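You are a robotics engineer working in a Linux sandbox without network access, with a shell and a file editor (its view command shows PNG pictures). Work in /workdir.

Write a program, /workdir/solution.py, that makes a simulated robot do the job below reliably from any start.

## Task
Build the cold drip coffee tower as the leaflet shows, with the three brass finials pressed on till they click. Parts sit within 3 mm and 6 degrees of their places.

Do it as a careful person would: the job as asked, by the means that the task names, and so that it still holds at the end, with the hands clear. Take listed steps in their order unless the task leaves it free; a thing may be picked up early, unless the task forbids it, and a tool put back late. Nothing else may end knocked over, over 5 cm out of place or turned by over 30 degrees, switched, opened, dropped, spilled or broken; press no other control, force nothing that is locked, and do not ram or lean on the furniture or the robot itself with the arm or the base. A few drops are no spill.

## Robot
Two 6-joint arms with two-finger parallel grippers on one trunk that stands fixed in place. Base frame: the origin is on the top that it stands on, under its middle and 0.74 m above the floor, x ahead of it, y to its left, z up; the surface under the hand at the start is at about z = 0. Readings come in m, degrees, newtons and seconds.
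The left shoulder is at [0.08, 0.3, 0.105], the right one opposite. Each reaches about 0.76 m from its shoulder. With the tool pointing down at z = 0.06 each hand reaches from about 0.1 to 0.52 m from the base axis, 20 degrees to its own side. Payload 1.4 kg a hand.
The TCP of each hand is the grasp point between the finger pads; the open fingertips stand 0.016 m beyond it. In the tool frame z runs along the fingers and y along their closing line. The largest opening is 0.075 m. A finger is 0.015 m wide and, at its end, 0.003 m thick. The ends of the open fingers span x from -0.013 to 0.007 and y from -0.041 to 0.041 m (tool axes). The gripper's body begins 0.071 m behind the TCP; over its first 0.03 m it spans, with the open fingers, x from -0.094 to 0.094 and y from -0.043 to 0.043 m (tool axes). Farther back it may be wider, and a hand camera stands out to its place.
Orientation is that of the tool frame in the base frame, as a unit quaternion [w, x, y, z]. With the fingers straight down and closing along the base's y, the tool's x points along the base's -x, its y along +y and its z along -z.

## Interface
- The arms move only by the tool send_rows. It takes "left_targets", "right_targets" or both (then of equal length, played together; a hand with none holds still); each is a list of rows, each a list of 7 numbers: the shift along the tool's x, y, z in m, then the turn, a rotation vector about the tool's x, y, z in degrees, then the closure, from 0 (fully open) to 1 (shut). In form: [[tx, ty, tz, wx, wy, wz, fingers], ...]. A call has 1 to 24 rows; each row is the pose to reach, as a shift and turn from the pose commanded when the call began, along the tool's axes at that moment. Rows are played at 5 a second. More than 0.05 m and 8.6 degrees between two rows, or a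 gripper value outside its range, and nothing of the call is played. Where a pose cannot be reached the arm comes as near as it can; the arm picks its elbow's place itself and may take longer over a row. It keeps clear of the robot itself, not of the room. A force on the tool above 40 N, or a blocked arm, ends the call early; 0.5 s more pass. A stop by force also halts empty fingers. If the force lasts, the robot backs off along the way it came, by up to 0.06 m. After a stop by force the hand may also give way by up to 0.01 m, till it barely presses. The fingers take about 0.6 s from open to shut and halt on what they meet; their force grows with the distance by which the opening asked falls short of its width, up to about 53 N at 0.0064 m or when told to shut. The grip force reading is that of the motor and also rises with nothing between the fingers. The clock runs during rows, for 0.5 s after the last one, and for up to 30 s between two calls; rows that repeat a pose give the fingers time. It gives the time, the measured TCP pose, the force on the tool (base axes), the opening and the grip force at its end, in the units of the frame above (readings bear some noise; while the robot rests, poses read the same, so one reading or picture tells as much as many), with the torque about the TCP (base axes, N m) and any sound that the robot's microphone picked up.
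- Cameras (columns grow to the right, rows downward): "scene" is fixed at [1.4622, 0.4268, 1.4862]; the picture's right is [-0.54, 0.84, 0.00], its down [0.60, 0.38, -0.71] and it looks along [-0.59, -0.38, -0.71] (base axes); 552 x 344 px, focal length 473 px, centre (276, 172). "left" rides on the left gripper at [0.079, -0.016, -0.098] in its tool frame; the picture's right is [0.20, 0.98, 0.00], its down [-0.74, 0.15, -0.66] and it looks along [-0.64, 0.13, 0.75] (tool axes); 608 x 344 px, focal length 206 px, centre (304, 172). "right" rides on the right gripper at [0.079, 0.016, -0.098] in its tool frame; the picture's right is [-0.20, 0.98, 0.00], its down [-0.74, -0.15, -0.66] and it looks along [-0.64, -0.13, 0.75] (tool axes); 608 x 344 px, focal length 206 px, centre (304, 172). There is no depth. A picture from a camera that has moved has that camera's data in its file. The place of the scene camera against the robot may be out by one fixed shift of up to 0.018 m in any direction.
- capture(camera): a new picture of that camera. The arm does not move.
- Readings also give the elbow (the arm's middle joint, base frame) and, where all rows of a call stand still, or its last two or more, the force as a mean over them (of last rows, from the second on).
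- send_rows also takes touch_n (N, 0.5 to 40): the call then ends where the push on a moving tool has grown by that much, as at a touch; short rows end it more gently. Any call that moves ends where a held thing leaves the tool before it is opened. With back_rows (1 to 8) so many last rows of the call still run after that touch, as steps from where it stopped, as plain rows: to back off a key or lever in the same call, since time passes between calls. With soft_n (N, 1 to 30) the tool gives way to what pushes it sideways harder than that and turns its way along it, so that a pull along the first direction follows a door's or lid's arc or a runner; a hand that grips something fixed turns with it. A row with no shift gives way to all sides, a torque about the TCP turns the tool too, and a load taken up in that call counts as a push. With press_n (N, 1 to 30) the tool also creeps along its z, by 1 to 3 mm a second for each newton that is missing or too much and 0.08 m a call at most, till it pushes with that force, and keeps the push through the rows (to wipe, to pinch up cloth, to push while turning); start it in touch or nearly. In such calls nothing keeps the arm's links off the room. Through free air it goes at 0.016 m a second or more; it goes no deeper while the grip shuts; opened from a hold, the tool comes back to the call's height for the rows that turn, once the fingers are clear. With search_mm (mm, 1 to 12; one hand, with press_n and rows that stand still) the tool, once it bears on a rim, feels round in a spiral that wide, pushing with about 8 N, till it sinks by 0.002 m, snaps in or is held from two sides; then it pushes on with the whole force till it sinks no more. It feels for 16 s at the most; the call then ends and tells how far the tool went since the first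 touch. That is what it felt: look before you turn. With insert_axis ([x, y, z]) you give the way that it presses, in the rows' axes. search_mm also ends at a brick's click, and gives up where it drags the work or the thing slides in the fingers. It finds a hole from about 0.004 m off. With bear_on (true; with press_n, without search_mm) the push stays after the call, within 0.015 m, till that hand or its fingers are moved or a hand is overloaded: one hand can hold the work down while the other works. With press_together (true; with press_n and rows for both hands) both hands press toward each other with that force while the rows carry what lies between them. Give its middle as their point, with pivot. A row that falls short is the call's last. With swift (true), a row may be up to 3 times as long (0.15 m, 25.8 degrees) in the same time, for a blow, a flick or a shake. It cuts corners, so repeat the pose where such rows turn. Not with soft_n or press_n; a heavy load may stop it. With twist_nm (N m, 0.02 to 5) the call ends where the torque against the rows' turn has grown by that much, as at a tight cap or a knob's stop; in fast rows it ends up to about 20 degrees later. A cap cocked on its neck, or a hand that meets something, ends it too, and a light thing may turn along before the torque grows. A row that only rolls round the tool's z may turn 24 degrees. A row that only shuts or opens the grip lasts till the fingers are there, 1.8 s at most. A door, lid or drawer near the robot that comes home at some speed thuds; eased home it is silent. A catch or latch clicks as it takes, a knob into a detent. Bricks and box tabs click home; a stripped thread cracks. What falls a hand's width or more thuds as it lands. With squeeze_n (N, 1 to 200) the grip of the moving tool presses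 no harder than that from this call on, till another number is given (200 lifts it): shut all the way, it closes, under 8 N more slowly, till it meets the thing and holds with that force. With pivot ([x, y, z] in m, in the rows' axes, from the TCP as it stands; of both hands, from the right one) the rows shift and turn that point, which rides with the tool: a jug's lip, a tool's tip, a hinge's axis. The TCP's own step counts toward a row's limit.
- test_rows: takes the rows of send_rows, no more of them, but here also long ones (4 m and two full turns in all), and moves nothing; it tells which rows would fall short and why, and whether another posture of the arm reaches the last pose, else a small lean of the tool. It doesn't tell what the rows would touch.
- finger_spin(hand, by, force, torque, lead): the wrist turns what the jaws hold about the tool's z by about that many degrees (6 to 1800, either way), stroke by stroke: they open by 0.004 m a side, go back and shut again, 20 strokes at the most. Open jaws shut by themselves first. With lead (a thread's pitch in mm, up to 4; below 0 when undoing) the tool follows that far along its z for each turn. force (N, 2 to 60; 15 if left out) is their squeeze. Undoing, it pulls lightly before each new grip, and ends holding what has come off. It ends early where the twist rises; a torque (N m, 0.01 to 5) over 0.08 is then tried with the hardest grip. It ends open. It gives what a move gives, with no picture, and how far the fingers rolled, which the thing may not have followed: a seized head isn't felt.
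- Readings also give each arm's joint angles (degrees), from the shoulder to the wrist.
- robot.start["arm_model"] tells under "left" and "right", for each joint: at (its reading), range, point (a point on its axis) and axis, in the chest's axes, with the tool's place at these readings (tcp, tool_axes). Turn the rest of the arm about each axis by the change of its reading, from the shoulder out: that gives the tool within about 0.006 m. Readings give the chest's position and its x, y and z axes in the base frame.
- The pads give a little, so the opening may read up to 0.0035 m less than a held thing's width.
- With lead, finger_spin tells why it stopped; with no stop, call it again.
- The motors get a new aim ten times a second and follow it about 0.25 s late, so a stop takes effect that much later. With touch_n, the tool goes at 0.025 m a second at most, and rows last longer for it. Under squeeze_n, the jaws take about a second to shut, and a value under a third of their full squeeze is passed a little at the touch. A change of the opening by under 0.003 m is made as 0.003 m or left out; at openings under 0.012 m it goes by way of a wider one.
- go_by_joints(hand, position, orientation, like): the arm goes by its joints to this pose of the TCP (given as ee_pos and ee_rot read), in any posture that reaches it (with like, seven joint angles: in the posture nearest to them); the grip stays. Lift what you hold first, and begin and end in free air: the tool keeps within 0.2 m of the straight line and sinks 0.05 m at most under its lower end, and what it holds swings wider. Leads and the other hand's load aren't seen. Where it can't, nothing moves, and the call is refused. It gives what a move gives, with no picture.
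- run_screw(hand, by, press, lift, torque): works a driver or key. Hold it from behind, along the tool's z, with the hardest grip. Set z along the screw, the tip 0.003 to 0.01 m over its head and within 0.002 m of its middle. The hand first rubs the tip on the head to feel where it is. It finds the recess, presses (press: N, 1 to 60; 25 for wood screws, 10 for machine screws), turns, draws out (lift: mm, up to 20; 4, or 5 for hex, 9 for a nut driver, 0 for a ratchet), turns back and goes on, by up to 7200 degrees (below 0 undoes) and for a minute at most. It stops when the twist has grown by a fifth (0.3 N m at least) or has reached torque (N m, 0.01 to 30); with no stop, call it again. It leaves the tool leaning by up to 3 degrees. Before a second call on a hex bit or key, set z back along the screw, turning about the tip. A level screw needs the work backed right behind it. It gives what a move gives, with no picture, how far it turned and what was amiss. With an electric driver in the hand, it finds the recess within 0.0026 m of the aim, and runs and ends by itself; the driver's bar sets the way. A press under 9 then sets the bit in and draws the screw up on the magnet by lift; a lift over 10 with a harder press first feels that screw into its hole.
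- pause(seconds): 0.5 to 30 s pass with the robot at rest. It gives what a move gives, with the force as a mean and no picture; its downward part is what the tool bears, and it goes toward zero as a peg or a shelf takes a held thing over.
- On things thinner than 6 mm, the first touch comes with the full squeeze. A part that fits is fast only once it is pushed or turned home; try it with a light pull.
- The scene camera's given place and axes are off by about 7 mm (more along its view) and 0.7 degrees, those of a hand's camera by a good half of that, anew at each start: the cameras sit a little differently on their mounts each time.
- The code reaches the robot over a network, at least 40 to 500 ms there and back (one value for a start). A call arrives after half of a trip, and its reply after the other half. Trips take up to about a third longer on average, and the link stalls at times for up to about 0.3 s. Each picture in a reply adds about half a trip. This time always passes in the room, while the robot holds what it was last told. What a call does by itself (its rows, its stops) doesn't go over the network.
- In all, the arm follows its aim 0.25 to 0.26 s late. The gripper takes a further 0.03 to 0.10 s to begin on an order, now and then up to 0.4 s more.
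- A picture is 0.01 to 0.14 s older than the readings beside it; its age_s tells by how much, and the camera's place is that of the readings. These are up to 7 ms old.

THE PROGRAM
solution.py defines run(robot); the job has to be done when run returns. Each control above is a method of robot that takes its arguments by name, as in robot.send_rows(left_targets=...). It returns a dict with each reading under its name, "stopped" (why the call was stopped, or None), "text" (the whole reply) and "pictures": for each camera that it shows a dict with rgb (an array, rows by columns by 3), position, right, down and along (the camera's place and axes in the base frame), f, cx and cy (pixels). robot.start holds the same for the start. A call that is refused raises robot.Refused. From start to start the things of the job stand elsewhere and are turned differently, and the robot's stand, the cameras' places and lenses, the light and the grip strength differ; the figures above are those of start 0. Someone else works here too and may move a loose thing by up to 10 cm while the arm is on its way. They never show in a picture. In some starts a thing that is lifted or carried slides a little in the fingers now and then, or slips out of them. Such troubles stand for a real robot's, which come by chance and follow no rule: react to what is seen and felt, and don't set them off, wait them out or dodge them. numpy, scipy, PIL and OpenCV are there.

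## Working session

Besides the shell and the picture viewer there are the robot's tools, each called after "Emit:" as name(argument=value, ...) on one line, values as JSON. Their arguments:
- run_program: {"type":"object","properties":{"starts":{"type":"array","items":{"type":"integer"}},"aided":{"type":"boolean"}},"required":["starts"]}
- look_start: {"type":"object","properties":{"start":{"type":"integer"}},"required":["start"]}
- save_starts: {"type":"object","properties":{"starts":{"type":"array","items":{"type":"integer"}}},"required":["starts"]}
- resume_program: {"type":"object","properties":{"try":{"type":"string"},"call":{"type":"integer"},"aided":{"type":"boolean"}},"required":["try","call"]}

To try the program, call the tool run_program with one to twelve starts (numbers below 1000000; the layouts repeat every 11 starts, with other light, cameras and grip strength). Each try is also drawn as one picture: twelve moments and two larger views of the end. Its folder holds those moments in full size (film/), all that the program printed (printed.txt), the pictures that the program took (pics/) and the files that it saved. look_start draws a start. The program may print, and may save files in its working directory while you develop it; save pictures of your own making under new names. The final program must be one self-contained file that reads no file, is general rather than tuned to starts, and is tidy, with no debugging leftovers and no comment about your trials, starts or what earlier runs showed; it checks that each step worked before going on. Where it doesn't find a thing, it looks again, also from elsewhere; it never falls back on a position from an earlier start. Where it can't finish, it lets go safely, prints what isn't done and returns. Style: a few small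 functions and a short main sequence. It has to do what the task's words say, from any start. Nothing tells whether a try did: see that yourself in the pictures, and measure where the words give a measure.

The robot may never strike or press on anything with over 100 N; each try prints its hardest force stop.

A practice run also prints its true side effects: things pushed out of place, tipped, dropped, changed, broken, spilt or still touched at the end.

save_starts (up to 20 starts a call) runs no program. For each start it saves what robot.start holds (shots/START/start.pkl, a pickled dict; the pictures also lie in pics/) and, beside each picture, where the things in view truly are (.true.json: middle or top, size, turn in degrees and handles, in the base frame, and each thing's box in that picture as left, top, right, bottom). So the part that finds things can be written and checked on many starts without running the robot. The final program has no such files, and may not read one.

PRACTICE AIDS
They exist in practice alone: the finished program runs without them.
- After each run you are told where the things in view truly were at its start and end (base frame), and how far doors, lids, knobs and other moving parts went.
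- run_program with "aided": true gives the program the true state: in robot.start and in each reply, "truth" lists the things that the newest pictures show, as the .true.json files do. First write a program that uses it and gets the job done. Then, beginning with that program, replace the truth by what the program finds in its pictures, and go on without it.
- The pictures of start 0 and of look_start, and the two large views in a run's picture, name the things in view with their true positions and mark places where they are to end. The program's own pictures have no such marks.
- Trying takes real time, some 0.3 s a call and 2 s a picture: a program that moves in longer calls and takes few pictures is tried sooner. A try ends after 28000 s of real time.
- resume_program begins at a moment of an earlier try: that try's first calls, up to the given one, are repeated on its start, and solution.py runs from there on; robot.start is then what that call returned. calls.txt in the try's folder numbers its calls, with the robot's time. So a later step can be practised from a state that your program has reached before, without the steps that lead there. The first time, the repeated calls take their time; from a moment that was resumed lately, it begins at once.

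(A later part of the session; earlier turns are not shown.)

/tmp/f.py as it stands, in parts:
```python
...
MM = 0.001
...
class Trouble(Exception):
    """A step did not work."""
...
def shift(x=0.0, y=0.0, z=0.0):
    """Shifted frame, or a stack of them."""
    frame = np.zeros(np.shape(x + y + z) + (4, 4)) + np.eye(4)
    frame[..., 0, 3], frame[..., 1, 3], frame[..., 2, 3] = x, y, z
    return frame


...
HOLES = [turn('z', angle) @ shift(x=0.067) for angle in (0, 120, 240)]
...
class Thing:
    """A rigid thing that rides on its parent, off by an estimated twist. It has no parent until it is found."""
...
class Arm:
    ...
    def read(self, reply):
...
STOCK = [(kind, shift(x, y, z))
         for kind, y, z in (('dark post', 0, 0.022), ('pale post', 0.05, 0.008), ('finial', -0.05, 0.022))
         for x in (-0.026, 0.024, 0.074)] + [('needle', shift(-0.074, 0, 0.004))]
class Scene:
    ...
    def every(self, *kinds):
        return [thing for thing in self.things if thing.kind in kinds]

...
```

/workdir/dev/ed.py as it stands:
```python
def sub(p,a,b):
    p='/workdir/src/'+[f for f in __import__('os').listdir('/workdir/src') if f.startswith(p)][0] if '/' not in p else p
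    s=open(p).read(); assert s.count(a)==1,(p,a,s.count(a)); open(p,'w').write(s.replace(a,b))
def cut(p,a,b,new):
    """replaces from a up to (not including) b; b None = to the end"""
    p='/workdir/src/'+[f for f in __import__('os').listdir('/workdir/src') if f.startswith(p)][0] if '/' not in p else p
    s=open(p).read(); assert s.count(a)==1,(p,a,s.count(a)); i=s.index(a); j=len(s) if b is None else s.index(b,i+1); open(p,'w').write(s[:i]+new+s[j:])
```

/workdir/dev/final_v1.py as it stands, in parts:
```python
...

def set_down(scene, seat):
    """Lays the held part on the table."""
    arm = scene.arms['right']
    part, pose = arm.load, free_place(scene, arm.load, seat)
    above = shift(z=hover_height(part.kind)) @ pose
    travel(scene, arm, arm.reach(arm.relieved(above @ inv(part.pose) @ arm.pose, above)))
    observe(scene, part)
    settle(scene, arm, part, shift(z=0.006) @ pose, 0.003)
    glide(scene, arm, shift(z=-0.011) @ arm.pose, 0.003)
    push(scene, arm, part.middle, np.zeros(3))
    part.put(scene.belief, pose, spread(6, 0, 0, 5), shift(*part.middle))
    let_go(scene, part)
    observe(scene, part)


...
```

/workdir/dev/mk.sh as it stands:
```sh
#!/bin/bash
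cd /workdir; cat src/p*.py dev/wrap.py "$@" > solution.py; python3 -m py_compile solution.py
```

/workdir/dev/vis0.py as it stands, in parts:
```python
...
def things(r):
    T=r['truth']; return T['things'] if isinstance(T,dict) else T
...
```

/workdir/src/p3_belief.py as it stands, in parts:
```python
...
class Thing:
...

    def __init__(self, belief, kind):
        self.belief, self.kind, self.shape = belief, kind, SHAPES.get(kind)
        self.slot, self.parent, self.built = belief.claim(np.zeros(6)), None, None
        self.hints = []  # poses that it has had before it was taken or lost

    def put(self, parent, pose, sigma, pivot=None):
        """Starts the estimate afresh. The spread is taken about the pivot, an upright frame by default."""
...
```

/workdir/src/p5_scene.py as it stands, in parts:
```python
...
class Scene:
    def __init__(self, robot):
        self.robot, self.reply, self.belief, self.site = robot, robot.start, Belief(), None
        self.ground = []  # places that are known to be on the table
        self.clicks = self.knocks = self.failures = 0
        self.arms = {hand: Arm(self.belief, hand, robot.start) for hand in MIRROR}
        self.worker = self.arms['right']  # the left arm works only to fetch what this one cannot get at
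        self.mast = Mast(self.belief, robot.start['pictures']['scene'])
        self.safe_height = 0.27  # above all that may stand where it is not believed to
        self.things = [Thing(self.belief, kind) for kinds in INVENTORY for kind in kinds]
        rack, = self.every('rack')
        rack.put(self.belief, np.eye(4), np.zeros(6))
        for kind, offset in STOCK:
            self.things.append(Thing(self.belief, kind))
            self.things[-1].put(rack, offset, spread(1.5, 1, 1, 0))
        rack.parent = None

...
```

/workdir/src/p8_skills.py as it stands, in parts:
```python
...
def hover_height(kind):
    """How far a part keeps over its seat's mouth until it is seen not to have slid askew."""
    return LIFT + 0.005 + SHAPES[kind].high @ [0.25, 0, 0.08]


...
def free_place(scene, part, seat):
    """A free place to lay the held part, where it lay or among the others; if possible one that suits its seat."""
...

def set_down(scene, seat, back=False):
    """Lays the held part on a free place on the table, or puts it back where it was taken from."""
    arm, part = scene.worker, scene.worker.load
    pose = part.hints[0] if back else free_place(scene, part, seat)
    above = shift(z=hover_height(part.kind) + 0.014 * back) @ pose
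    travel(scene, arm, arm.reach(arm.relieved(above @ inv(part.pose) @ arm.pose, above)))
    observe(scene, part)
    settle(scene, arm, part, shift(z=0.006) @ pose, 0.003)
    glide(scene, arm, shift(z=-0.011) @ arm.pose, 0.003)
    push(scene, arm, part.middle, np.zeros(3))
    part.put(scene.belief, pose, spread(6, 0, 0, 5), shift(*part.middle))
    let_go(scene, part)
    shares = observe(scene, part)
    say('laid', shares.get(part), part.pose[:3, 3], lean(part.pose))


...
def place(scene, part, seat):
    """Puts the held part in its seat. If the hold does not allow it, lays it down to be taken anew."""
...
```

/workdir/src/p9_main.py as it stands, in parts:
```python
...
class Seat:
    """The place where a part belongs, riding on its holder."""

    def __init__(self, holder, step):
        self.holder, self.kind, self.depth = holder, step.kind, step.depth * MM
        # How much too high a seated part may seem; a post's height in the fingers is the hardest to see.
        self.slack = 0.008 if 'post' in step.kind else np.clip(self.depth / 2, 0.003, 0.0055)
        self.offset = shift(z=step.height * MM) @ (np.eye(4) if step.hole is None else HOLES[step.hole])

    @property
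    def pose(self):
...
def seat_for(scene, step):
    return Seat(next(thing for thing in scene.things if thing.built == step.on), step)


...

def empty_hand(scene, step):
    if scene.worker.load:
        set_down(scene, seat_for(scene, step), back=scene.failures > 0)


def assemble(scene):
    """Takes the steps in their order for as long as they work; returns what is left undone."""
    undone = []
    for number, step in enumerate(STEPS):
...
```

```bash
cd /workdir; cat src/p6_motion.py src/p7_finding.py; cat /tmp/ex3.py; cat dev/final.py dev/go.py
```

```text
# ---------------------------------------------------------------- moving

BACKLASH = np.array([0.17, 0.32, 0.36, 0.28, 0.2, 0.18])  # command that friction swallows when a joint reverses
FULL_OPENING = 0.075
PARKED = np.array([-20, -25, 65, 78, 90, 0])


def row_length(joints):
    """The steps between postures, each as a share of the longest row that is used."""
    tools = forward('right', joints)[6]
    spin = np.degrees(Rotation.from_matrix((inv(tools[:-1]) @ tools[1:])[:, :3, :3]).magnitude())
    return np.maximum.reduce([norm(np.diff(tools[:, :3, 3], axis=0), axis=1) / 0.045, spin / 7.5,
                              abs(np.diff(joints, axis=0)).max(1) / 11])


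def send(scene, arm, commands):
    """Plays a list of joint commands as rows, and raises if the arm is stopped or cannot follow."""
    line = np.array([arm.command, *commands])
    line = np.concatenate([np.linspace(start, end, 2 + int(length))[1:]
                           for start, end, length in zip(line, line[1:], row_length(line))])
    for batch in np.split(line, range(24, len(line), 24)):
        twists = map(to_twist, inv(forward(arm.hand, arm.command)[6]) @ forward(arm.hand, batch)[6])
        rows = [[*twist[:3].tolist(), *np.degrees(twist[3:]).tolist(), arm.closure] for twist in twists]
        reply = scene.reply = scene.robot.send_rows(**{arm.hand + '_targets': rows})
        for step in np.diff([arm.command, *batch], axis=0):
            arm.way = np.where(abs(step) > 0.02, np.sign(step), arm.way)
        scene.stand_as(reply)
        halted = reply['stopped'] or 'out of reach' in reply['text'] and 'the arm fell short'
        arm.command = arm.joints if halted else batch[-1]
        scene.clicks += any(sound in str(reply.get('heard')) for sound in ('snap', 'click'))
        scene.knocks += any(cause in str(reply['stopped']) for cause in ('blocked', 'force'))
        if arm.load and arm.opening < 0.5 * arm.width:
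            arm.load.lose()
            arm.load, halted = None, 'the part has slipped out of the fingers'
        if halted:
            raise Trouble(halted)
    return reply


def travel(scene, arm, goal):
    """Takes the arm to a posture by a free way, slowly near both ends."""
    path = route(Space(scene, arm), arm.true_joints, goal)
    fine = np.concatenate([between(start, end, 0.002)[1:] for start, end in zip(path, path[1:])])
    step = row_length(np.array([path[0], *fine]))
    pace = np.minimum(0.22 + 0.3 * np.minimum(step.cumsum(), step.sum() - step.cumsum()), 0.8)
    rows = np.flatnonzero(np.diff(np.floor((step / pace).cumsum())))
    lag = arm.command - arm.joints - arm.way * BACKLASH / 2
    arm.loosen(1)
    send(scene, arm, [arm.reading_for(fine[row]) + lag * (1 - row / len(fine)) for row in [*rows, len(fine) - 1]])


def park(scene, arm):
    """Folds the arm up high, turned to where it is clear of things."""
    postures = PARKED + np.outer(np.array([0, -25, 25, -50, 50]) - 40 * (arm.hand == 'right'), np.eye(6)[0])
    travel(scene, arm, postures[Space(scene, arm).gaps(postures)[0].argmax()])


def glide(scene, arm, tool, pace=0.008):
    """Moves the tool straight to a frame near by, allowing for the joints' friction."""
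    twist = to_twist(inv(arm.pose) @ tool)
    count = 1 + int(max(norm(twist[:3]), 0.15 * norm(twist[3:])) / pace)
    line = arm.reach(np.array([arm.pose @ from_twist(twist * (row + 1) / count) for row in range(count)]))
    if np.isnan(line).any() or abs(np.diff([arm.true_joints, *line], axis=0)).max() > 25:
        raise Unreachable('out of reach')
    change = line - arm.true_joints
    reverses = (abs(change[-1]) > 0.12) & (np.sign(change[-1]) != arm.way)
    commands = arm.command + change + reverses * np.sign(change[-1]) * BACKLASH
    return send(scene, arm, np.clip(commands, LIMITS[0] + 0.1, LIMITS[1] - 0.1))


def settle(scene, arm, thing, goal, within, pace=0.008):
    """Glides until the fingers, or what they hold, are believed to stand in the goal frame; returns the rest."""
    for glides_left in (3, 2, 1, 0):
        hold = inv(thing.pose) @ arm.pose
        tool = arm.relieved(goal @ hold, goal)
        rest = apart(thing.pose, tool @ inv(hold))
        if rest < within or not glides_left:
            return rest
        if norm(glide(scene, arm, tool, pace)[arm.hand + '_ft_force']) > 20:
            push(scene, arm, goal[:3, 3], np.zeros(3))
            raise Trouble('something is in the way')


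def yielding(arm, joints, point, force):
    """How many degrees each soft joint gives as the tool presses on a point with this force."""
    return np.r_[force, np.cross(point, force)] @ joint_twists(arm.hand, arm.frames(joints)) / STIFFNESS


def push(scene, arm, point, force):
    """Sets the command so far beyond the readings that the tool presses on a point with this force."""
    command = np.clip(arm.joints + yielding(arm, arm.true_joints, point, force), LIMITS[0] + 0.1, LIMITS[1] - 0.1)
    return send(scene, arm, np.linspace(arm.command, command, 3 + int(abs(command - arm.command).max() / 2))[1:])


def set_jaws(scene, arm, opening):
    arm.closure = float(np.clip(1 - opening / FULL_OPENING, 0, 1))
    send(scene, arm, [arm.command] * 2)


def look(scene, arm):
    return View(scene, arm, scene.robot.capture(camera=arm.hand)['pictures'][arm.hand])


# ---------------------------------------------------------------- finding

SYMMETRY = {'base': 120, 'shelf': 120, 'rack': 360, 'leaflet': 360}  # all others are round
TABLE = (-0.2, -0.85), (0.58, 0.3)
SPOTS = {'right': [(0.28, -0.28, 0), (0.3, -0.45, 0), (0.22, -0.62, 0), (0.05, -0.55, 0), (-0.05, -0.6, 0.12),
                   (0.18, -0.35, 0), (0.36, -0.1, 0), (0.2, -0.05, 0), (0, -0.17, 0)],
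         'left': [(0.36, 0.1, 0), (0.3, -0.1, 0), (0.14, 0.08, 0)]}


def spins(kind):
    """The turns about its axis that leave a thing looking the same; in finer steps where the wrist is cramped."""
    return turn('z', np.arange(0, 360, SYMMETRY.get(kind, {'needle': 2, 'finial': 5}.get(kind, 15))))


@functools.lru_cache(maxsize=None)
def rests(kind):
    """The frames in which a thing stays put on a level top, the most upright first."""
    if kind in SYMMETRY:
        return [np.eye(4)]
    shape, found = SHAPES[kind], []
    hull = ConvexHull(shape.corners[:, ::2])
    for (x, z, offset), ends in zip(hull.equations, hull.points[hull.simplices]):
        rest = shift(z=-offset) @ turn('y', np.degrees(np.arctan2(x, -z)))
        (along, _, height), feet = carry(rest, shape.middle[None])[0], ends @ rest[0, ::2]
        stance = np.ptp(feet)
        if x > -1e-6 and abs(along - feet.mean()) < stance / 2 + 0.003 and stance > min(0.45 * height, 0.015):
            found.append(shift(-along) @ rest)
    return sorted(found, key=lean)


@functools.lru_cache(maxsize=None)
def sketch(kind, rest):
    """Points on a resting thing and on the top round it, their materials, and which of them are on the thing."""
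    points, materials, frame = [], [], rests(kind)[rest]
    for name, offset, count in [(kind, frame, 50)] + [(name, offset, 4) for name, offset in STOCK if kind == 'rack']:
        shape = SHAPES[name]
        nearest = [shape.pieces[number].material
                   for number in np.argmin([piece.distance(shape.dots) for piece in shape.pieces], axis=0)]
        chosen = RANDOM.choice(np.flatnonzero(np.array(nearest) != 'faint'), count)
        points += [*carry(offset, shape.dots[chosen] * 0.9 + shape.middle * 0.1)]
        materials += [MATERIALS.index(nearest[number]) for number in chosen]
    if kind == 'leaflet':
        face = SHAPES[kind].pieces[0]
        around = face.middle + 1.15 * (np.linspace(*face.ends, 5).reshape(-1, 3) - face.middle)
        around = around[abs((around - face.middle) / (face.corners.max(0) - face.middle)).max(1) > 1.1]
    else:
        sides, around = ConvexHull(carry(frame, SHAPES[kind].corners)[:, :2]).equations, ring(1, 0, 24)
        around *= ((0.012 - sides[:, 2]) / np.maximum(around[:, :2] @ sides[:, :2].T, 1e-6)).min(1)[:, None]
    materials += [np.bincount(materials).argmax()] * len(around)
    return np.r_[points, around], np.array(materials), np.arange(len(materials)) < len(points)


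def heat(view, places, level):
    """For each resting thing and each of its places: the likeness summed on it and round it, and the points counted.

    What is known to stand higher than the level is left out.
    """
    grid = np.mgrid[4:view.size[0]:8, 4:view.size[1]:8].T
    solids = [solid for solid in view.scene.solids() if carry(solid[2], solid[1].corners)[:, 2].max() > level + 0.003]
    covered = np.any([np.isfinite(depth) for _, _, depth in view.hits(grid.reshape(-1, 2), solids)], axis=0)
    covered = cv2.dilate(covered.reshape(grid.shape[:2]).astype(np.uint8), np.ones((2, 2))) > 0
    maps, not_table = np.zeros((len(MATERIALS), *view.size[::-1])), 1 - likeness(view.colour, FAINT) ** 2
    for material in {material for resting in places for material in sketch(*resting)[1]}:
        maps[material] = likeness(view.colour, material) * not_table
    maps[GLASS] = np.clip(tint(view.colour) / 0.07, 0, 1)
    for resting, frames in places.items():
        points, materials, inside = sketch(*resting)
        sums, near = np.zeros((len(frames), 2, 2)), view.within(*view.project(frames[:, :3, 3]), border=-40)
        shares = np.c_[inside / inside.sum(), ~inside / (~inside).sum()]
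        for some in np.array_split(np.flatnonzero(near), 1 + near.sum() // 1000):
            pixels, depth = view.project(carry(frames[some], points))
            column, row = np.moveaxis(np.clip(pixels, 0, view.size - 1).astype(int), -1, 0)
            seen = view.within(pixels, depth) & ~covered[row // 8, column // 8]
            weight = seen / (1 + (depth / view.arm.RANGE) ** 4)
            sums[some] = np.stack([(maps[materials, row, column] * weight) @ shares, weight @ shares], axis=1)
        yield sums


def is_vacant(scene, kind, poses):
    """For a stack of poses, whether a thing would keep out of the others, but for their outer millimetres.

    An upright one may stand in the rack or in the tower.
    """
    shape, vacant = SHAPES[kind], np.ones(len(poses), bool)
    dots = shape.dots[::len(shape.dots) // 30 + 1]
    inward = unit(dots[:, :2]) * np.minimum(norm(dots[:, :2], axis=1, keepdims=True), 0.009)
    core = carry(poses, np.c_[dots[:, :2] - inward, np.clip(dots[:, 2], 0.005, shape.high[2] - 0.005)])
    for other in scene.things:
        if other.known:
            encloses = bool(other.built or other.kind == 'rack') and kind not in (other.kind, 'shelf')
            outside = other.shape.distance(carry(inv(other.pose), core), 0.003).min(1) > 0.002
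            vacant &= outside | encloses & (poses[:, 2, 2] > 0.87)
    return vacant


def guesses(scene, views, restings, low, high, level=0.0):
    """For each kind of thing and way of resting: the few free poses within a level rectangle that look most like it."""
    places = {}
    for kind, rest in restings:
        step, lying = 0.003 + 0.07 * SHAPES[kind].radius, 1 < lean(rests(kind)[rest]) < 179
        x, y, angle = np.mgrid[low[0]:high[0]:step * (1 + 0.3 * lying), low[1]:high[1]:step * (1 + 0.3 * lying),
                               0:360 if lying else SYMMETRY.get(kind, 1):15].reshape(3, -1)
        places[kind, rest] = shift(x, y, level) @ turn('z', angle)
    totals = [np.zeros((len(frames), 2, 2)) for frames in places.values()]
    for view in views:
        totals = [total + sums for total, sums in zip(totals, heat(view.recall(), places, level))]
    found = []
    for ((kind, rest), frames), sums in zip(places.items(), totals):
        score = (sums[:, 0] / (sums[:, 1] + [0.25, 0.05])) @ [1, -1]
        order = np.argsort(-score)[:min(3000, sum(score > 0.12))]
        poses = frames[order] @ rests(kind)[rest]
        left = is_vacant(scene, kind, poses)
        for _ in range(4):
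            if left.any():
                best = left.argmax()
                found.append((kind, poses[best]))
                left &= norm((frames[order] - frames[order[best]])[:, :2, 3], axis=1) > 0.6 * SHAPES[kind].radius
    return found


def weigh(scene, views, thing, pose, leaning):
    """Puts a thing near a pose and fits it to all views; returns the share of its outline that they bear out."""
    rough = thing.kind in SYMMETRY or lean(pose) > 20
    thing.put(scene.belief, pose, spread(5 + 4 * rough, 6 * leaning, 7 * leaning, 6 * rough),
              shift(*carry(pose, thing.shape.middle[None])[0]))
    lengths = np.array([len(view.recall().contour(thing)[0]) for view in views])
    best = np.argsort(-lengths)[:4]
    shares = np.nan_to_num([views[number].recall().fit(thing, need=0.4) for number in best])
    return shares @ lengths[best] / (lengths[best].sum() + 10) - 0.08 * leaning - 0.15 * (lean(pose) > 150)


def is_borne(scene, thing, pose):
    """Whether a thing in this pose would rest on the table or on another thing."""
    return carry(pose, thing.shape.corners)[:, 2].min() < 0.007 or scene.gap(thing, pose) < 0.006


def find(scene, views, things, candidates, leanings=(False,), need=0.42):
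    """Gives things those of the candidate poses that fit best; things that are not found stay without a parent."""
    trials = []
    for (kind, pose), leaning in itertools.product(candidates, leanings):
        thing = next(thing for thing in things if thing.kind == kind)
        with scene.belief.trial():
            share = weigh(scene, views, thing, pose, leaning)
            unmoved = share > 0.42 and any(pose is hint for hint in thing.hints)
            trials.append((share + 0.1 * unmoved, kind, thing.pose, leaning))
        thing.parent = None
    say('find', ' '.join(f'{kind[:4]}:{share:.2f}@{pose[0,3]:.3f},{pose[1,3]:.3f},{pose[2,3]:.3f} L{lean(pose):.0f}{"*" * leaning}' for share, kind, pose, leaning in sorted(trials, key=lambda trial: -trial[0])[:8]))
    for share, kind, pose, leaning in sorted(trials, key=lambda trial: -trial[0]):
        thing = next((thing for thing in things if thing.kind == kind and not thing.parent), None)
        if thing and share > need and is_vacant(scene, kind, pose[None])[0] and is_borne(scene, thing, pose):
            weigh(scene, views, thing, pose, leaning)
    refit(scene, views, things)


def find_upright(scene, views, things):
    restings = sorted({(thing.kind, 0) for thing in things})
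    find(scene, views, things, guesses(scene, views, restings, *TABLE))


def find_fallen(scene, views, thing, low, high, need):
    """Seeks a thing within a rectangle, resting any way on the table or on something flat, or leaning on it."""
    restings = [(thing.kind, rest) for rest in range(len(rests(thing.kind)))]
    flats = scene.every('base', 'shelf', 'rack')
    refit(scene, views, flats)
    candidates = [(thing.kind, pose) for pose in thing.hints] + guesses(scene, views, restings, low, high)
    for flat in flats:
        if flat.known:
            corners = carry(flat.pose, flat.shape.corners)
            start, end = np.maximum(low, corners.min(0)[:2]), np.minimum(high, corners.max(0)[:2])
            if (start < end).all():
                candidates += guesses(scene, views, restings, start, end, corners[:, 2].max())
    find(scene, views, [thing], candidates, (False, True), need)


def refit(scene, views, things):
    for view, thing in itertools.product(views, things):
        if thing.known:
            view.recall().fit(thing, need=0.6)
    scene.stand_as(scene.reply)


def look_at(scene, arm, spots, distance, slope):
    """A picture of each spot that the arm can get a view of; spots above the table are seen more from the side."""
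    views = []
    for spot in np.array(spots, float):
        with contextlib.suppress(Unreachable):
            travel(scene, arm, viewpoint(Space(scene, arm), spot, distance, slope - 200 * spot[2]))
            views.append(look(scene, arm))
    return views


def sweep(scene, slope):
    """Pictures of the whole table from above."""
    views = []
    for hand, spots in SPOTS.items():
        views += look_at(scene, scene.arms[hand], spots, 0.4, slope)
        park(scene, scene.arms[hand])
    return views


def survey(scene):
    """Finds everything on the table, the large and plain things first, and looks again for what is missing."""
    (base,), (leaflet,), views = scene.every('base'), scene.every('leaflet'), []
    find_upright(scene, [View(scene, scene.mast, scene.robot.start['pictures']['scene'])], [leaflet])
    if leaflet.known:
        leaflet.put(scene.belief, leaflet.pose, spread(15, 0, 0, 4))
    for slope in (70, 58, 80):
        views += sweep(scene, slope)
        refit(scene, views, [leaflet])
        for kinds, afresh in itertools.product(INVENTORY, (True, False)):
            group = scene.every(*kinds)
            if not all(thing.known for thing in group):
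                wanted = [thing for thing in group if afresh and thing is not leaflet or not thing.known]
                for thing in wanted:
                    thing.parent = None
                find_upright(scene, views, wanted)
        say('survey', [thing.kind for thing in scene.things if not thing.known])
        if all(thing.known for thing in scene.things):
            break
    base.built, scene.safe_height = 'base', 0.115
    scene.ground = [thing.pose[:2, 3] for thing in scene.things if thing.known and thing.root is thing is not leaflet]


def look_closer(scene, views, thing):
    """Looks straight down on a thing that lies on its side, to tell which end is which."""
    pose, middle = thing.pose, shift(*thing.middle)
    views = views + look_at(scene, scene.arms['right'], [thing.middle * [1, 1, 0]], 0.14 + thing.shape.radius, 85)
    thing.parent = None
    find(scene, views, [thing], [(thing.kind, middle @ turn('z', end) @ inv(middle) @ pose) for end in (0, 180)],
         (False, True))


def relocate(scene, thing):
    """Finds a lost thing again: round about where it was last or, if it is not plainly there, anywhere on the table."""
    views = []
    if thing.hints:
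        spot = carry(thing.hints[0], thing.shape.middle[None])[0] * [1, 1, 0]
        views = look_at(scene, scene.arms['right'], [spot, *spot + ring(0.1, 0, 4)], 0.33, 65)
        find_fallen(scene, views, thing, spot[:2] - 0.2, spot[:2] + 0.2, need=0.6)
    if not thing.known:
        views += sweep(scene, RANDOM.uniform(55, 80))
        find_fallen(scene, views, thing, *TABLE, need=0.42)
    if thing.known and 60 < lean(thing.pose) < 120:
        look_closer(scene, views, thing)
    if not thing.known:
        raise Trouble(f'the {thing.kind} is not to be found')
    if thing.kind == 'base' and thing.hints:
        thing.rest = thing.rest @ max(spins('base'), key=lambda spin: np.trace(inv(thing.hints[0]) @ thing.pose @ spin))


_hover=hover
def hover(scene,part,seat,spin):
    if scene.failures==0: _hover(scene,part,seat,spin)
    raise Trouble('test refusal')
"""python3 dev/final.py [out]: builds the finished program from src without the development hooks"""
import glob,re,sys,ast,os,builtins
os.chdir('/workdir')
s=''.join(open(f).read() for f in sorted(glob.glob('src/p*.py')))
s='\n'.join(l for l in s.split('\n') if not l.strip().startswith('say(') and not l.endswith('# DEV'))
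def sub(a,b,n=1):
    global s
    assert s.count(a)==n,(a,s.count(a)); s=s.replace(a,b)
sub("def inspect(scene, part, seat, tag=''):","def inspect(scene, part, seat):")
s=re.sub(r"inspect\(scene, part, seat, '\w+'\)","inspect(scene, part, seat)",s)
s,n=re.subn(r"    shares, right = observe\(scene, seat.holder, scene.arms.values\(\), part=part\), scene.worker\n    rel = .*\n    return shares\n","    return observe(scene, seat.holder, scene.arms.values(), part=part)\n",s); assert n==1
sub("    shares = observe(scene, part)\n","    observe(scene, part)\n",2)
sub("    shares = observe(scene, base)\n","    observe(scene, base)\n")
sub(", 180 - lean(hold), picking, placing\n","\n")
sub("part, spin, hold, *info = max","part, spin, hold = max")
sub(", inv(part.pose) @ tool, tilt, force, ease))",", inv(part.pose) @ tool))")
sub("reply = push(scene, arm, part.pose[:3, 3], [0, 0, -force])","push(scene, arm, part.pose[:3, 3], [0, 0, -force])")
sub("    merit, hold = max(options, key=lambda option: option[0])\n","    _, hold = max(options, key=lambda option: option[0])\n")
assert not re.search(r'\bsay\b|DEV|_tb|\btag\b',s)
tree=ast.parse(s)
top={n.name for n in tree.body if isinstance(n,(ast.FunctionDef,ast.ClassDef))}|{t.id for n in tree.body if isinstance(n,ast.Assign) for x in n.targets for t in ast.walk(x) if isinstance(t,ast.Name)}|{(a.asname or a.name) for n in tree.body if isinstance(n,(ast.Import,ast.ImportFrom)) for a in n.names}
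used={n.id for n in ast.walk(tree) if isinstance(n,ast.Name) and isinstance(n.ctx,ast.Load)}
print('unused top',top-used-{'run'})
attrs={n.attr for n in ast.walk(tree) if isinstance(n,ast.Attribute) and isinstance(n.ctx,ast.Load)}
print('unused attrs',{n.attr for n in ast.walk(tree) if isinstance(n,ast.Attribute) and isinstance(n.ctx,ast.Store)}-attrs,{f.name for c in tree.body if isinstance(c,ast.ClassDef) for f in c.body if isinstance(f,ast.FunctionDef) and f.name!='__init__'}-attrs)
for f in [n for c in tree.body for n in ([c] if isinstance(c,ast.FunctionDef) else c.body if isinstance(c,ast.ClassDef) else []) if isinstance(n,ast.FunctionDef)]:
    st={n.id for n in ast.walk(f) if isinstance(n,ast.Name) and isinstance(n.ctx,ast.Store)}|{a.arg for a in ast.walk(f) if isinstance(a,ast.arg)}|{n.name for n in ast.walk(f) if isinstance(n,(ast.FunctionDef,ast.ExceptHandler)) and n is not f and n.name}
    ld={n.id for n in ast.walk(f) if isinstance(n,ast.Name) and isinstance(n.ctx,ast.Load)}
    if st-ld-{'_','self'}: print(f.name,'unused',st-ld-{'_','self'})
    if ld-st-top-set(dir(builtins))-{'FIXED','PLAY'}: print(f.name,'undefined',ld-st-top-set(dir(builtins)))
L=s.split('\n'); print(len(L),'lines; over 130:',[i+1 for i,l in enumerate(L) if len(l)>130],'over 120:',sum(len(l)>120 for l in L))
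open(sys.argv[1] if len(sys.argv)>1 else 'solution.py','w').write(s)
"""python3 dev/go.py LAST [run step]: builds solution.py for the truth-started test, optionally resumed"""
import sys,glob,base64,zlib,os
os.chdir('/workdir'); last=int(sys.argv[1]); res,call='',0
if len(sys.argv)>2:
    f=glob.glob(f'runs/{sys.argv[2]}/snap/step{int(sys.argv[3]):02d}_*.pkl')[0]; call=int(f.split('_')[-1][:-4])
    res=base64.b64encode(zlib.compress(open(f,'rb').read())).decode(); print('resume',sys.argv[2],'call',call)
open('/tmp/cfg.py','w').write(f'LAST={last}\nCALL0={call}\nRESUME={res!r}\nDROPS={os.environ.get("DROPS","{}")}\n')
os.system('dev/mk.sh /tmp/cfg.py dev/s2.py '+os.environ.get('EXTRA',''))
```

```bash
cd /workdir; cat > /tmp/e.py <<'EOF'
exec(open('/workdir/dev/ed.py').read())
sub('p8','''def set_down(scene, seat, back=False):
    """Lays the held part on a free place on the table, or puts it back where it was taken from."""
    arm, part = scene.worker, scene.worker.load
    pose = part.hints[0] if back else free_place(scene, part, seat)
    above = shift(z=hover_height(part.kind) + 0.014 * back) @ pose
''','''def set_down(scene, seat):
    """Lays the held part on a free place on the table."""
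    arm, part = scene.worker, scene.worker.load
    pose = free_place(scene, part, seat)
    above = shift(z=hover_height(part.kind)) @ pose
''')
sub('p9','''    def __init__(self, holder, step):
        self.holder, self.kind, self.depth = holder, step.kind, step.depth * MM
        # How much too high a seated part may seem; a post's height in the fingers is the hardest to see.
        self.slack = 0.008 if 'post' in step.kind else np.clip(self.depth / 2, 0.003, 0.0055)
        self.offset = shift(z=step.height * MM) @ (np.eye(4) if step.hole is None else HOLES[step.hole])
''','''    def __init__(self, kind, holder, offset, depth):
        self.kind, self.holder, self.offset, self.depth = kind, holder, offset, depth
        # How much too high a seated part may seem; a post's height in the fingers is the hardest to see.
        self.slack = 0.008 if 'post' in kind else np.clip(depth / 2, 0.003, 0.0055)
''')
sub('p9','''    return Seat(next(thing for thing in scene.things if thing.built == step.on), step)
''','''    offset = shift(z=step.height * MM) @ (np.eye(4) if step.hole is None else HOLES[step.hole])
    return Seat(step.kind, next(thing for thing in scene.things if thing.built == step.on), offset, step.depth * MM)
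''')
sub('p9','''def empty_hand(scene, step):
    if scene.worker.load:
        set_down(scene, seat_for(scene, step), back=scene.failures > 0)
''','''def empty_hand(scene, step):
    """Lays down what the hand holds or, where that has failed, returns it to its place in the rack."""
    part = scene.worker.load
    if part and scene.failures and part.stocked is not None:
        place(scene, part, Seat(part.kind, scene.every('rack')[0], part.stocked, 0.018))
    elif part:
        set_down(scene, seat_for(scene, step))
''')
sub('p3','''        self.hints = []  # poses that it has had before it was taken or lost
''','''        self.hints = []  # poses that it has had before it was taken or lost
        self.stocked = stocked  # its place in the rack, if it has one
''')
sub('p3','''    def __init__(self, belief, kind):
        self.belief, self.kind, self.shape''','''    def __init__(self, belief, kind, stocked=None):
        self.belief, self.kind, self.shape''')
sub('p5','''self.things.append(Thing(self.belief, kind))''','''self.things.append(Thing(self.belief, kind, offset))''')
EOF
python3 /tmp/e.py; grep -n "Seat(" -r src dev/*.py; cat dev/s2.py
cat > /tmp/ex3.py <<'EOF'
_hover=hover
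def hover(scene,part,seat,spin):
    if seat.holder.kind=='rack': return _hover(scene,part,seat,spin)
    if scene.failures==0: _hover(scene,part,seat,spin)
    raise Trouble('test refusal')
_eh=empty_hand
def empty_hand(scene,step):
    for t in scene.things: t.stocked=None
    for t,(k,o) in zip(scene.things[-len(STOCK):],STOCK): t.stocked=o
    _eh(scene,step)
EOF
```

```text
src/p9_main.py:93:    return Seat(step.kind, next(thing for thing in scene.things if thing.built == step.on), offset, step.depth * MM)
src/p9_main.py:145:        place(scene, part, Seat(part.kind, scene.every('rack')[0], part.stocked, 0.018))
dev/bias.py:14:        holder=[t for t in sc.things if t.built==step.on][0]; seat=Seat(holder,step)
dev/final_v1.py:1818:    return Seat(next(thing for thing in scene.things if thing.built == step.on), step)
dev/reach.py:11:        holder=next(t for t in sc.things if t.built==step.on); seat=Seat(holder,step); grip=GRIPS[step.kind]
dev/rep.py:12:    holder=[t for t in sc.things if t.built==step.on][0]; seat=Seat(holder,step); at=[c0-1]
_run,_send=run,send
class _Enough(Exception): pass
def dev_step(scene,i,step):
    snapshot(scene,f"step{i:02d}_{DEV['n']}"); DEV['step']=step.name
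    if i>=LAST: raise _Enough()
    say('STEP',step.name)
def send(scene,arm,commands):
    rows=DROPS.get(DEV.get('step'))
    if rows and arm.load and len(commands)>=12:
        del DROPS[DEV['step']]; say('FORCED DROP'); part=arm.load
        _send(scene,arm,commands[:rows]); part.lose(); arm.load=None
        set_jaws(scene,arm,arm.opening+0.008); set_jaws(scene,arm,0); raise Trouble('forced drop')
    return _send(scene,arm,commands)
def run(robot):
    global DROPS
    if isinstance(DROPS,list): DROPS=dict(DROPS[int(robot.start['pictures']['left']['rgb'].sum())%len(DROPS)]); print('drops',list(DROPS))
    robot=_Proxy(robot)
    try:
        if RESUME:
            import base64,zlib; scene=_restore(_pickle.loads(zlib.decompress(base64.b64decode(RESUME))),robot); DEV['n']=CALL0
            print('undone',assemble(scene))
            for arm in scene.arms.values(): park(scene,arm)
        else: _run(robot)
    except _Enough: print('enough')
    except Exception as e: say(_tb.format_exc()); print('CRASH',repr(e)[:200])
    finally: robot.capture(camera='scene'); finish()
```

```bash
cd /workdir; EXTRA=/tmp/ex3.py python3 dev/go.py 20 041_start82 3; python3 dev/final.py /tmp/f.py
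```

```text
resume 041_start82 call 151
unused top set()
unused attrs set() set()
1963 lines; over 130: [] over 120: 0
```

Emit:
resume_program(try="041_start82", call=151)

```text
start 82: the program ran to its end; ended at 572 s after 232 calls; force stops 0; side effects: none; picture: runs/047_start82/film.png
truly, at the start (base frame, m): tower base middle [0.231, -0.28, 0.012], turned 100.0 degrees; drip dish middle [0.335, -0.112, 0.008], turned 84.0 degrees; small carafe middle [0.196, -0.09, 0.044], turned 98.0 degrees; white funnel middle [0.003, -0.172, 0.012], turned 61.0 degrees; pale post middle [0.164, -0.597, 0.091], turned 92.0 degrees; dark post middle [0.166, -0.647, 0.091], turned 92.0 degrees; pale post middle [0.114, -0.599, 0.091], turned 92.0 degrees; dark post middle [0.116, -0.649, 0.091], turned 92.0 degrees; pale post middle [0.064, -0.6, 0.091], turned 92.0 degrees; dark post middle [0.066, -0.65, 0.091], turned 92.0 degrees; tower shelf middle [0.299, -0.496, 0.006], turned 87.0 degrees; tower shelf middle [0.108, -0.475, 0.006], turned 90.0 degrees; coffee cylinder middle [0.314, -0.013, 0.048], turned 93.0 degrees; steel filter middle [0.21, 0.017, 0.031], turned 78.0 degrees; red spreader middle [0.1, -0.004, 0.01], turned 118.0 degrees; water globe middle [0.325, 0.098, 0.049], turned 62.0 degrees
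truly, at the end (base frame, m): tower base middle [0.271, -0.279, 0.012], turned 100.0 degrees; drip dish middle [0.289, -0.276, 0.027], turned 48.0 degrees; small carafe middle [0.288, -0.276, 0.066], turned 48.0 degrees; white funnel middle [0.288, -0.276, 0.114], turned -91.0 degrees; pale post middle [0.164, -0.597, 0.091], turned 92.0 degrees; dark post middle [0.166, -0.647, 0.091], turned 92.0 degrees; pale post middle [0.114, -0.599, 0.091], turned 92.0 degrees; dark post middle [0.116, -0.649, 0.091], turned 92.0 degrees; pale post middle [0.065, -0.601, 0.091], turned -114.0 degrees; dark post middle [0.066, -0.651, 0.091], turned 92.0 degrees; tower shelf middle [0.299, -0.496, 0.006], turned 87.0 degrees; tower shelf middle [0.108, -0.475, 0.006], turned 90.0 degrees; coffee cylinder middle [0.314, -0.013, 0.048], turned 93.0 degrees; steel filter middle [0.21, 0.017, 0.031], turned 78.0 degrees; red spreader middle [0.1, -0.004, 0.01], turned 118.0 degrees; water globe middle [0.325, 0.098, 0.049], turned 62.0 degrees
pale post 1: test refusal
pale post 1: test refusal
pale post 1: test refusal
pale post 1: test refusal
pale post 1: test refusal
pale post 1: test refusal
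pale post 1: test refusal
pale post 1: test refusal
laying down: there is no place to lay the pale post
undone ['pale post 1', 'pale post 2', 'pale post 3', 'lower shelf', 'coffee cylinder', 'filter', 'spreader', 'dark post 1', 'dark post 2', 'dark post 3', 'upper shelf', 'finial 1', 'finial 2', 'finial 3', 'globe', 'lid', 'needle']
cpu 53 real 233
```

```bash
cd /workdir; rm -rf /tmp/src_bak13; cp -r src /tmp/src_bak13; python3 dev/final.py; sed -n 1,60p solution.py
```

```text
unused top set()
unused attrs set() set()
1963 lines; over 130: [] over 120: 0
"""Builds the cold drip coffee tower with the right hand while the left hand's camera looks on.

The parts are known by their shapes. Their outlines are fitted to the hand cameras' pictures, and one
Kalman filter keeps the places of all parts together with the errors of the arms and cameras.
Lengths are in metres and angles in degrees unless a name or comment says otherwise.
"""
import collections
import contextlib
import functools
import itertools

import cv2
import numpy as np
from numpy.linalg import inv, norm
from scipy.spatial import ConvexHull
from scipy.spatial.transform import Rotation

MM = 0.001
RANDOM = np.random.default_rng(0)


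class Trouble(Exception):
    """A step did not work."""


class Unreachable(Trouble):
    """The arm cannot get there, and has not moved."""


# ---------------------------------------------------------------- frames

def shift(x=0.0, y=0.0, z=0.0):
    """Shifted frame, or a stack of them."""
    frame = np.zeros(np.shape(x + y + z) + (4, 4)) + np.eye(4)
    frame[..., 0, 3], frame[..., 1, 3], frame[..., 2, 3] = x, y, z
    return frame


def turn(axis, angle):
    """Frame, or stack of frames, turned about 'x', 'y' or 'z'."""
    i, j = {'x': (1, 2), 'y': (2, 0), 'z': (0, 1)}[axis]
    frame = np.zeros(np.shape(angle) + (4, 4)) + np.eye(4)
    frame[..., i, i] = frame[..., j, j] = np.cos(np.radians(angle))
    frame[..., j, i] = np.sin(np.radians(angle))
    frame[..., i, j] = -frame[..., j, i]
    return frame


def from_twist(twist):
    """Frame of a shift and a rotation vector in radians."""
    frame = shift(*twist[:3])
    frame[:3, :3] = cv2.Rodrigues(np.array(twist[3:], float))[0]
    return frame


def to_twist(frame):
    return np.r_[frame[:3, 3], Rotation.from_matrix(frame[:3, :3]).as_rotvec()]


def adjoint(frame):
```

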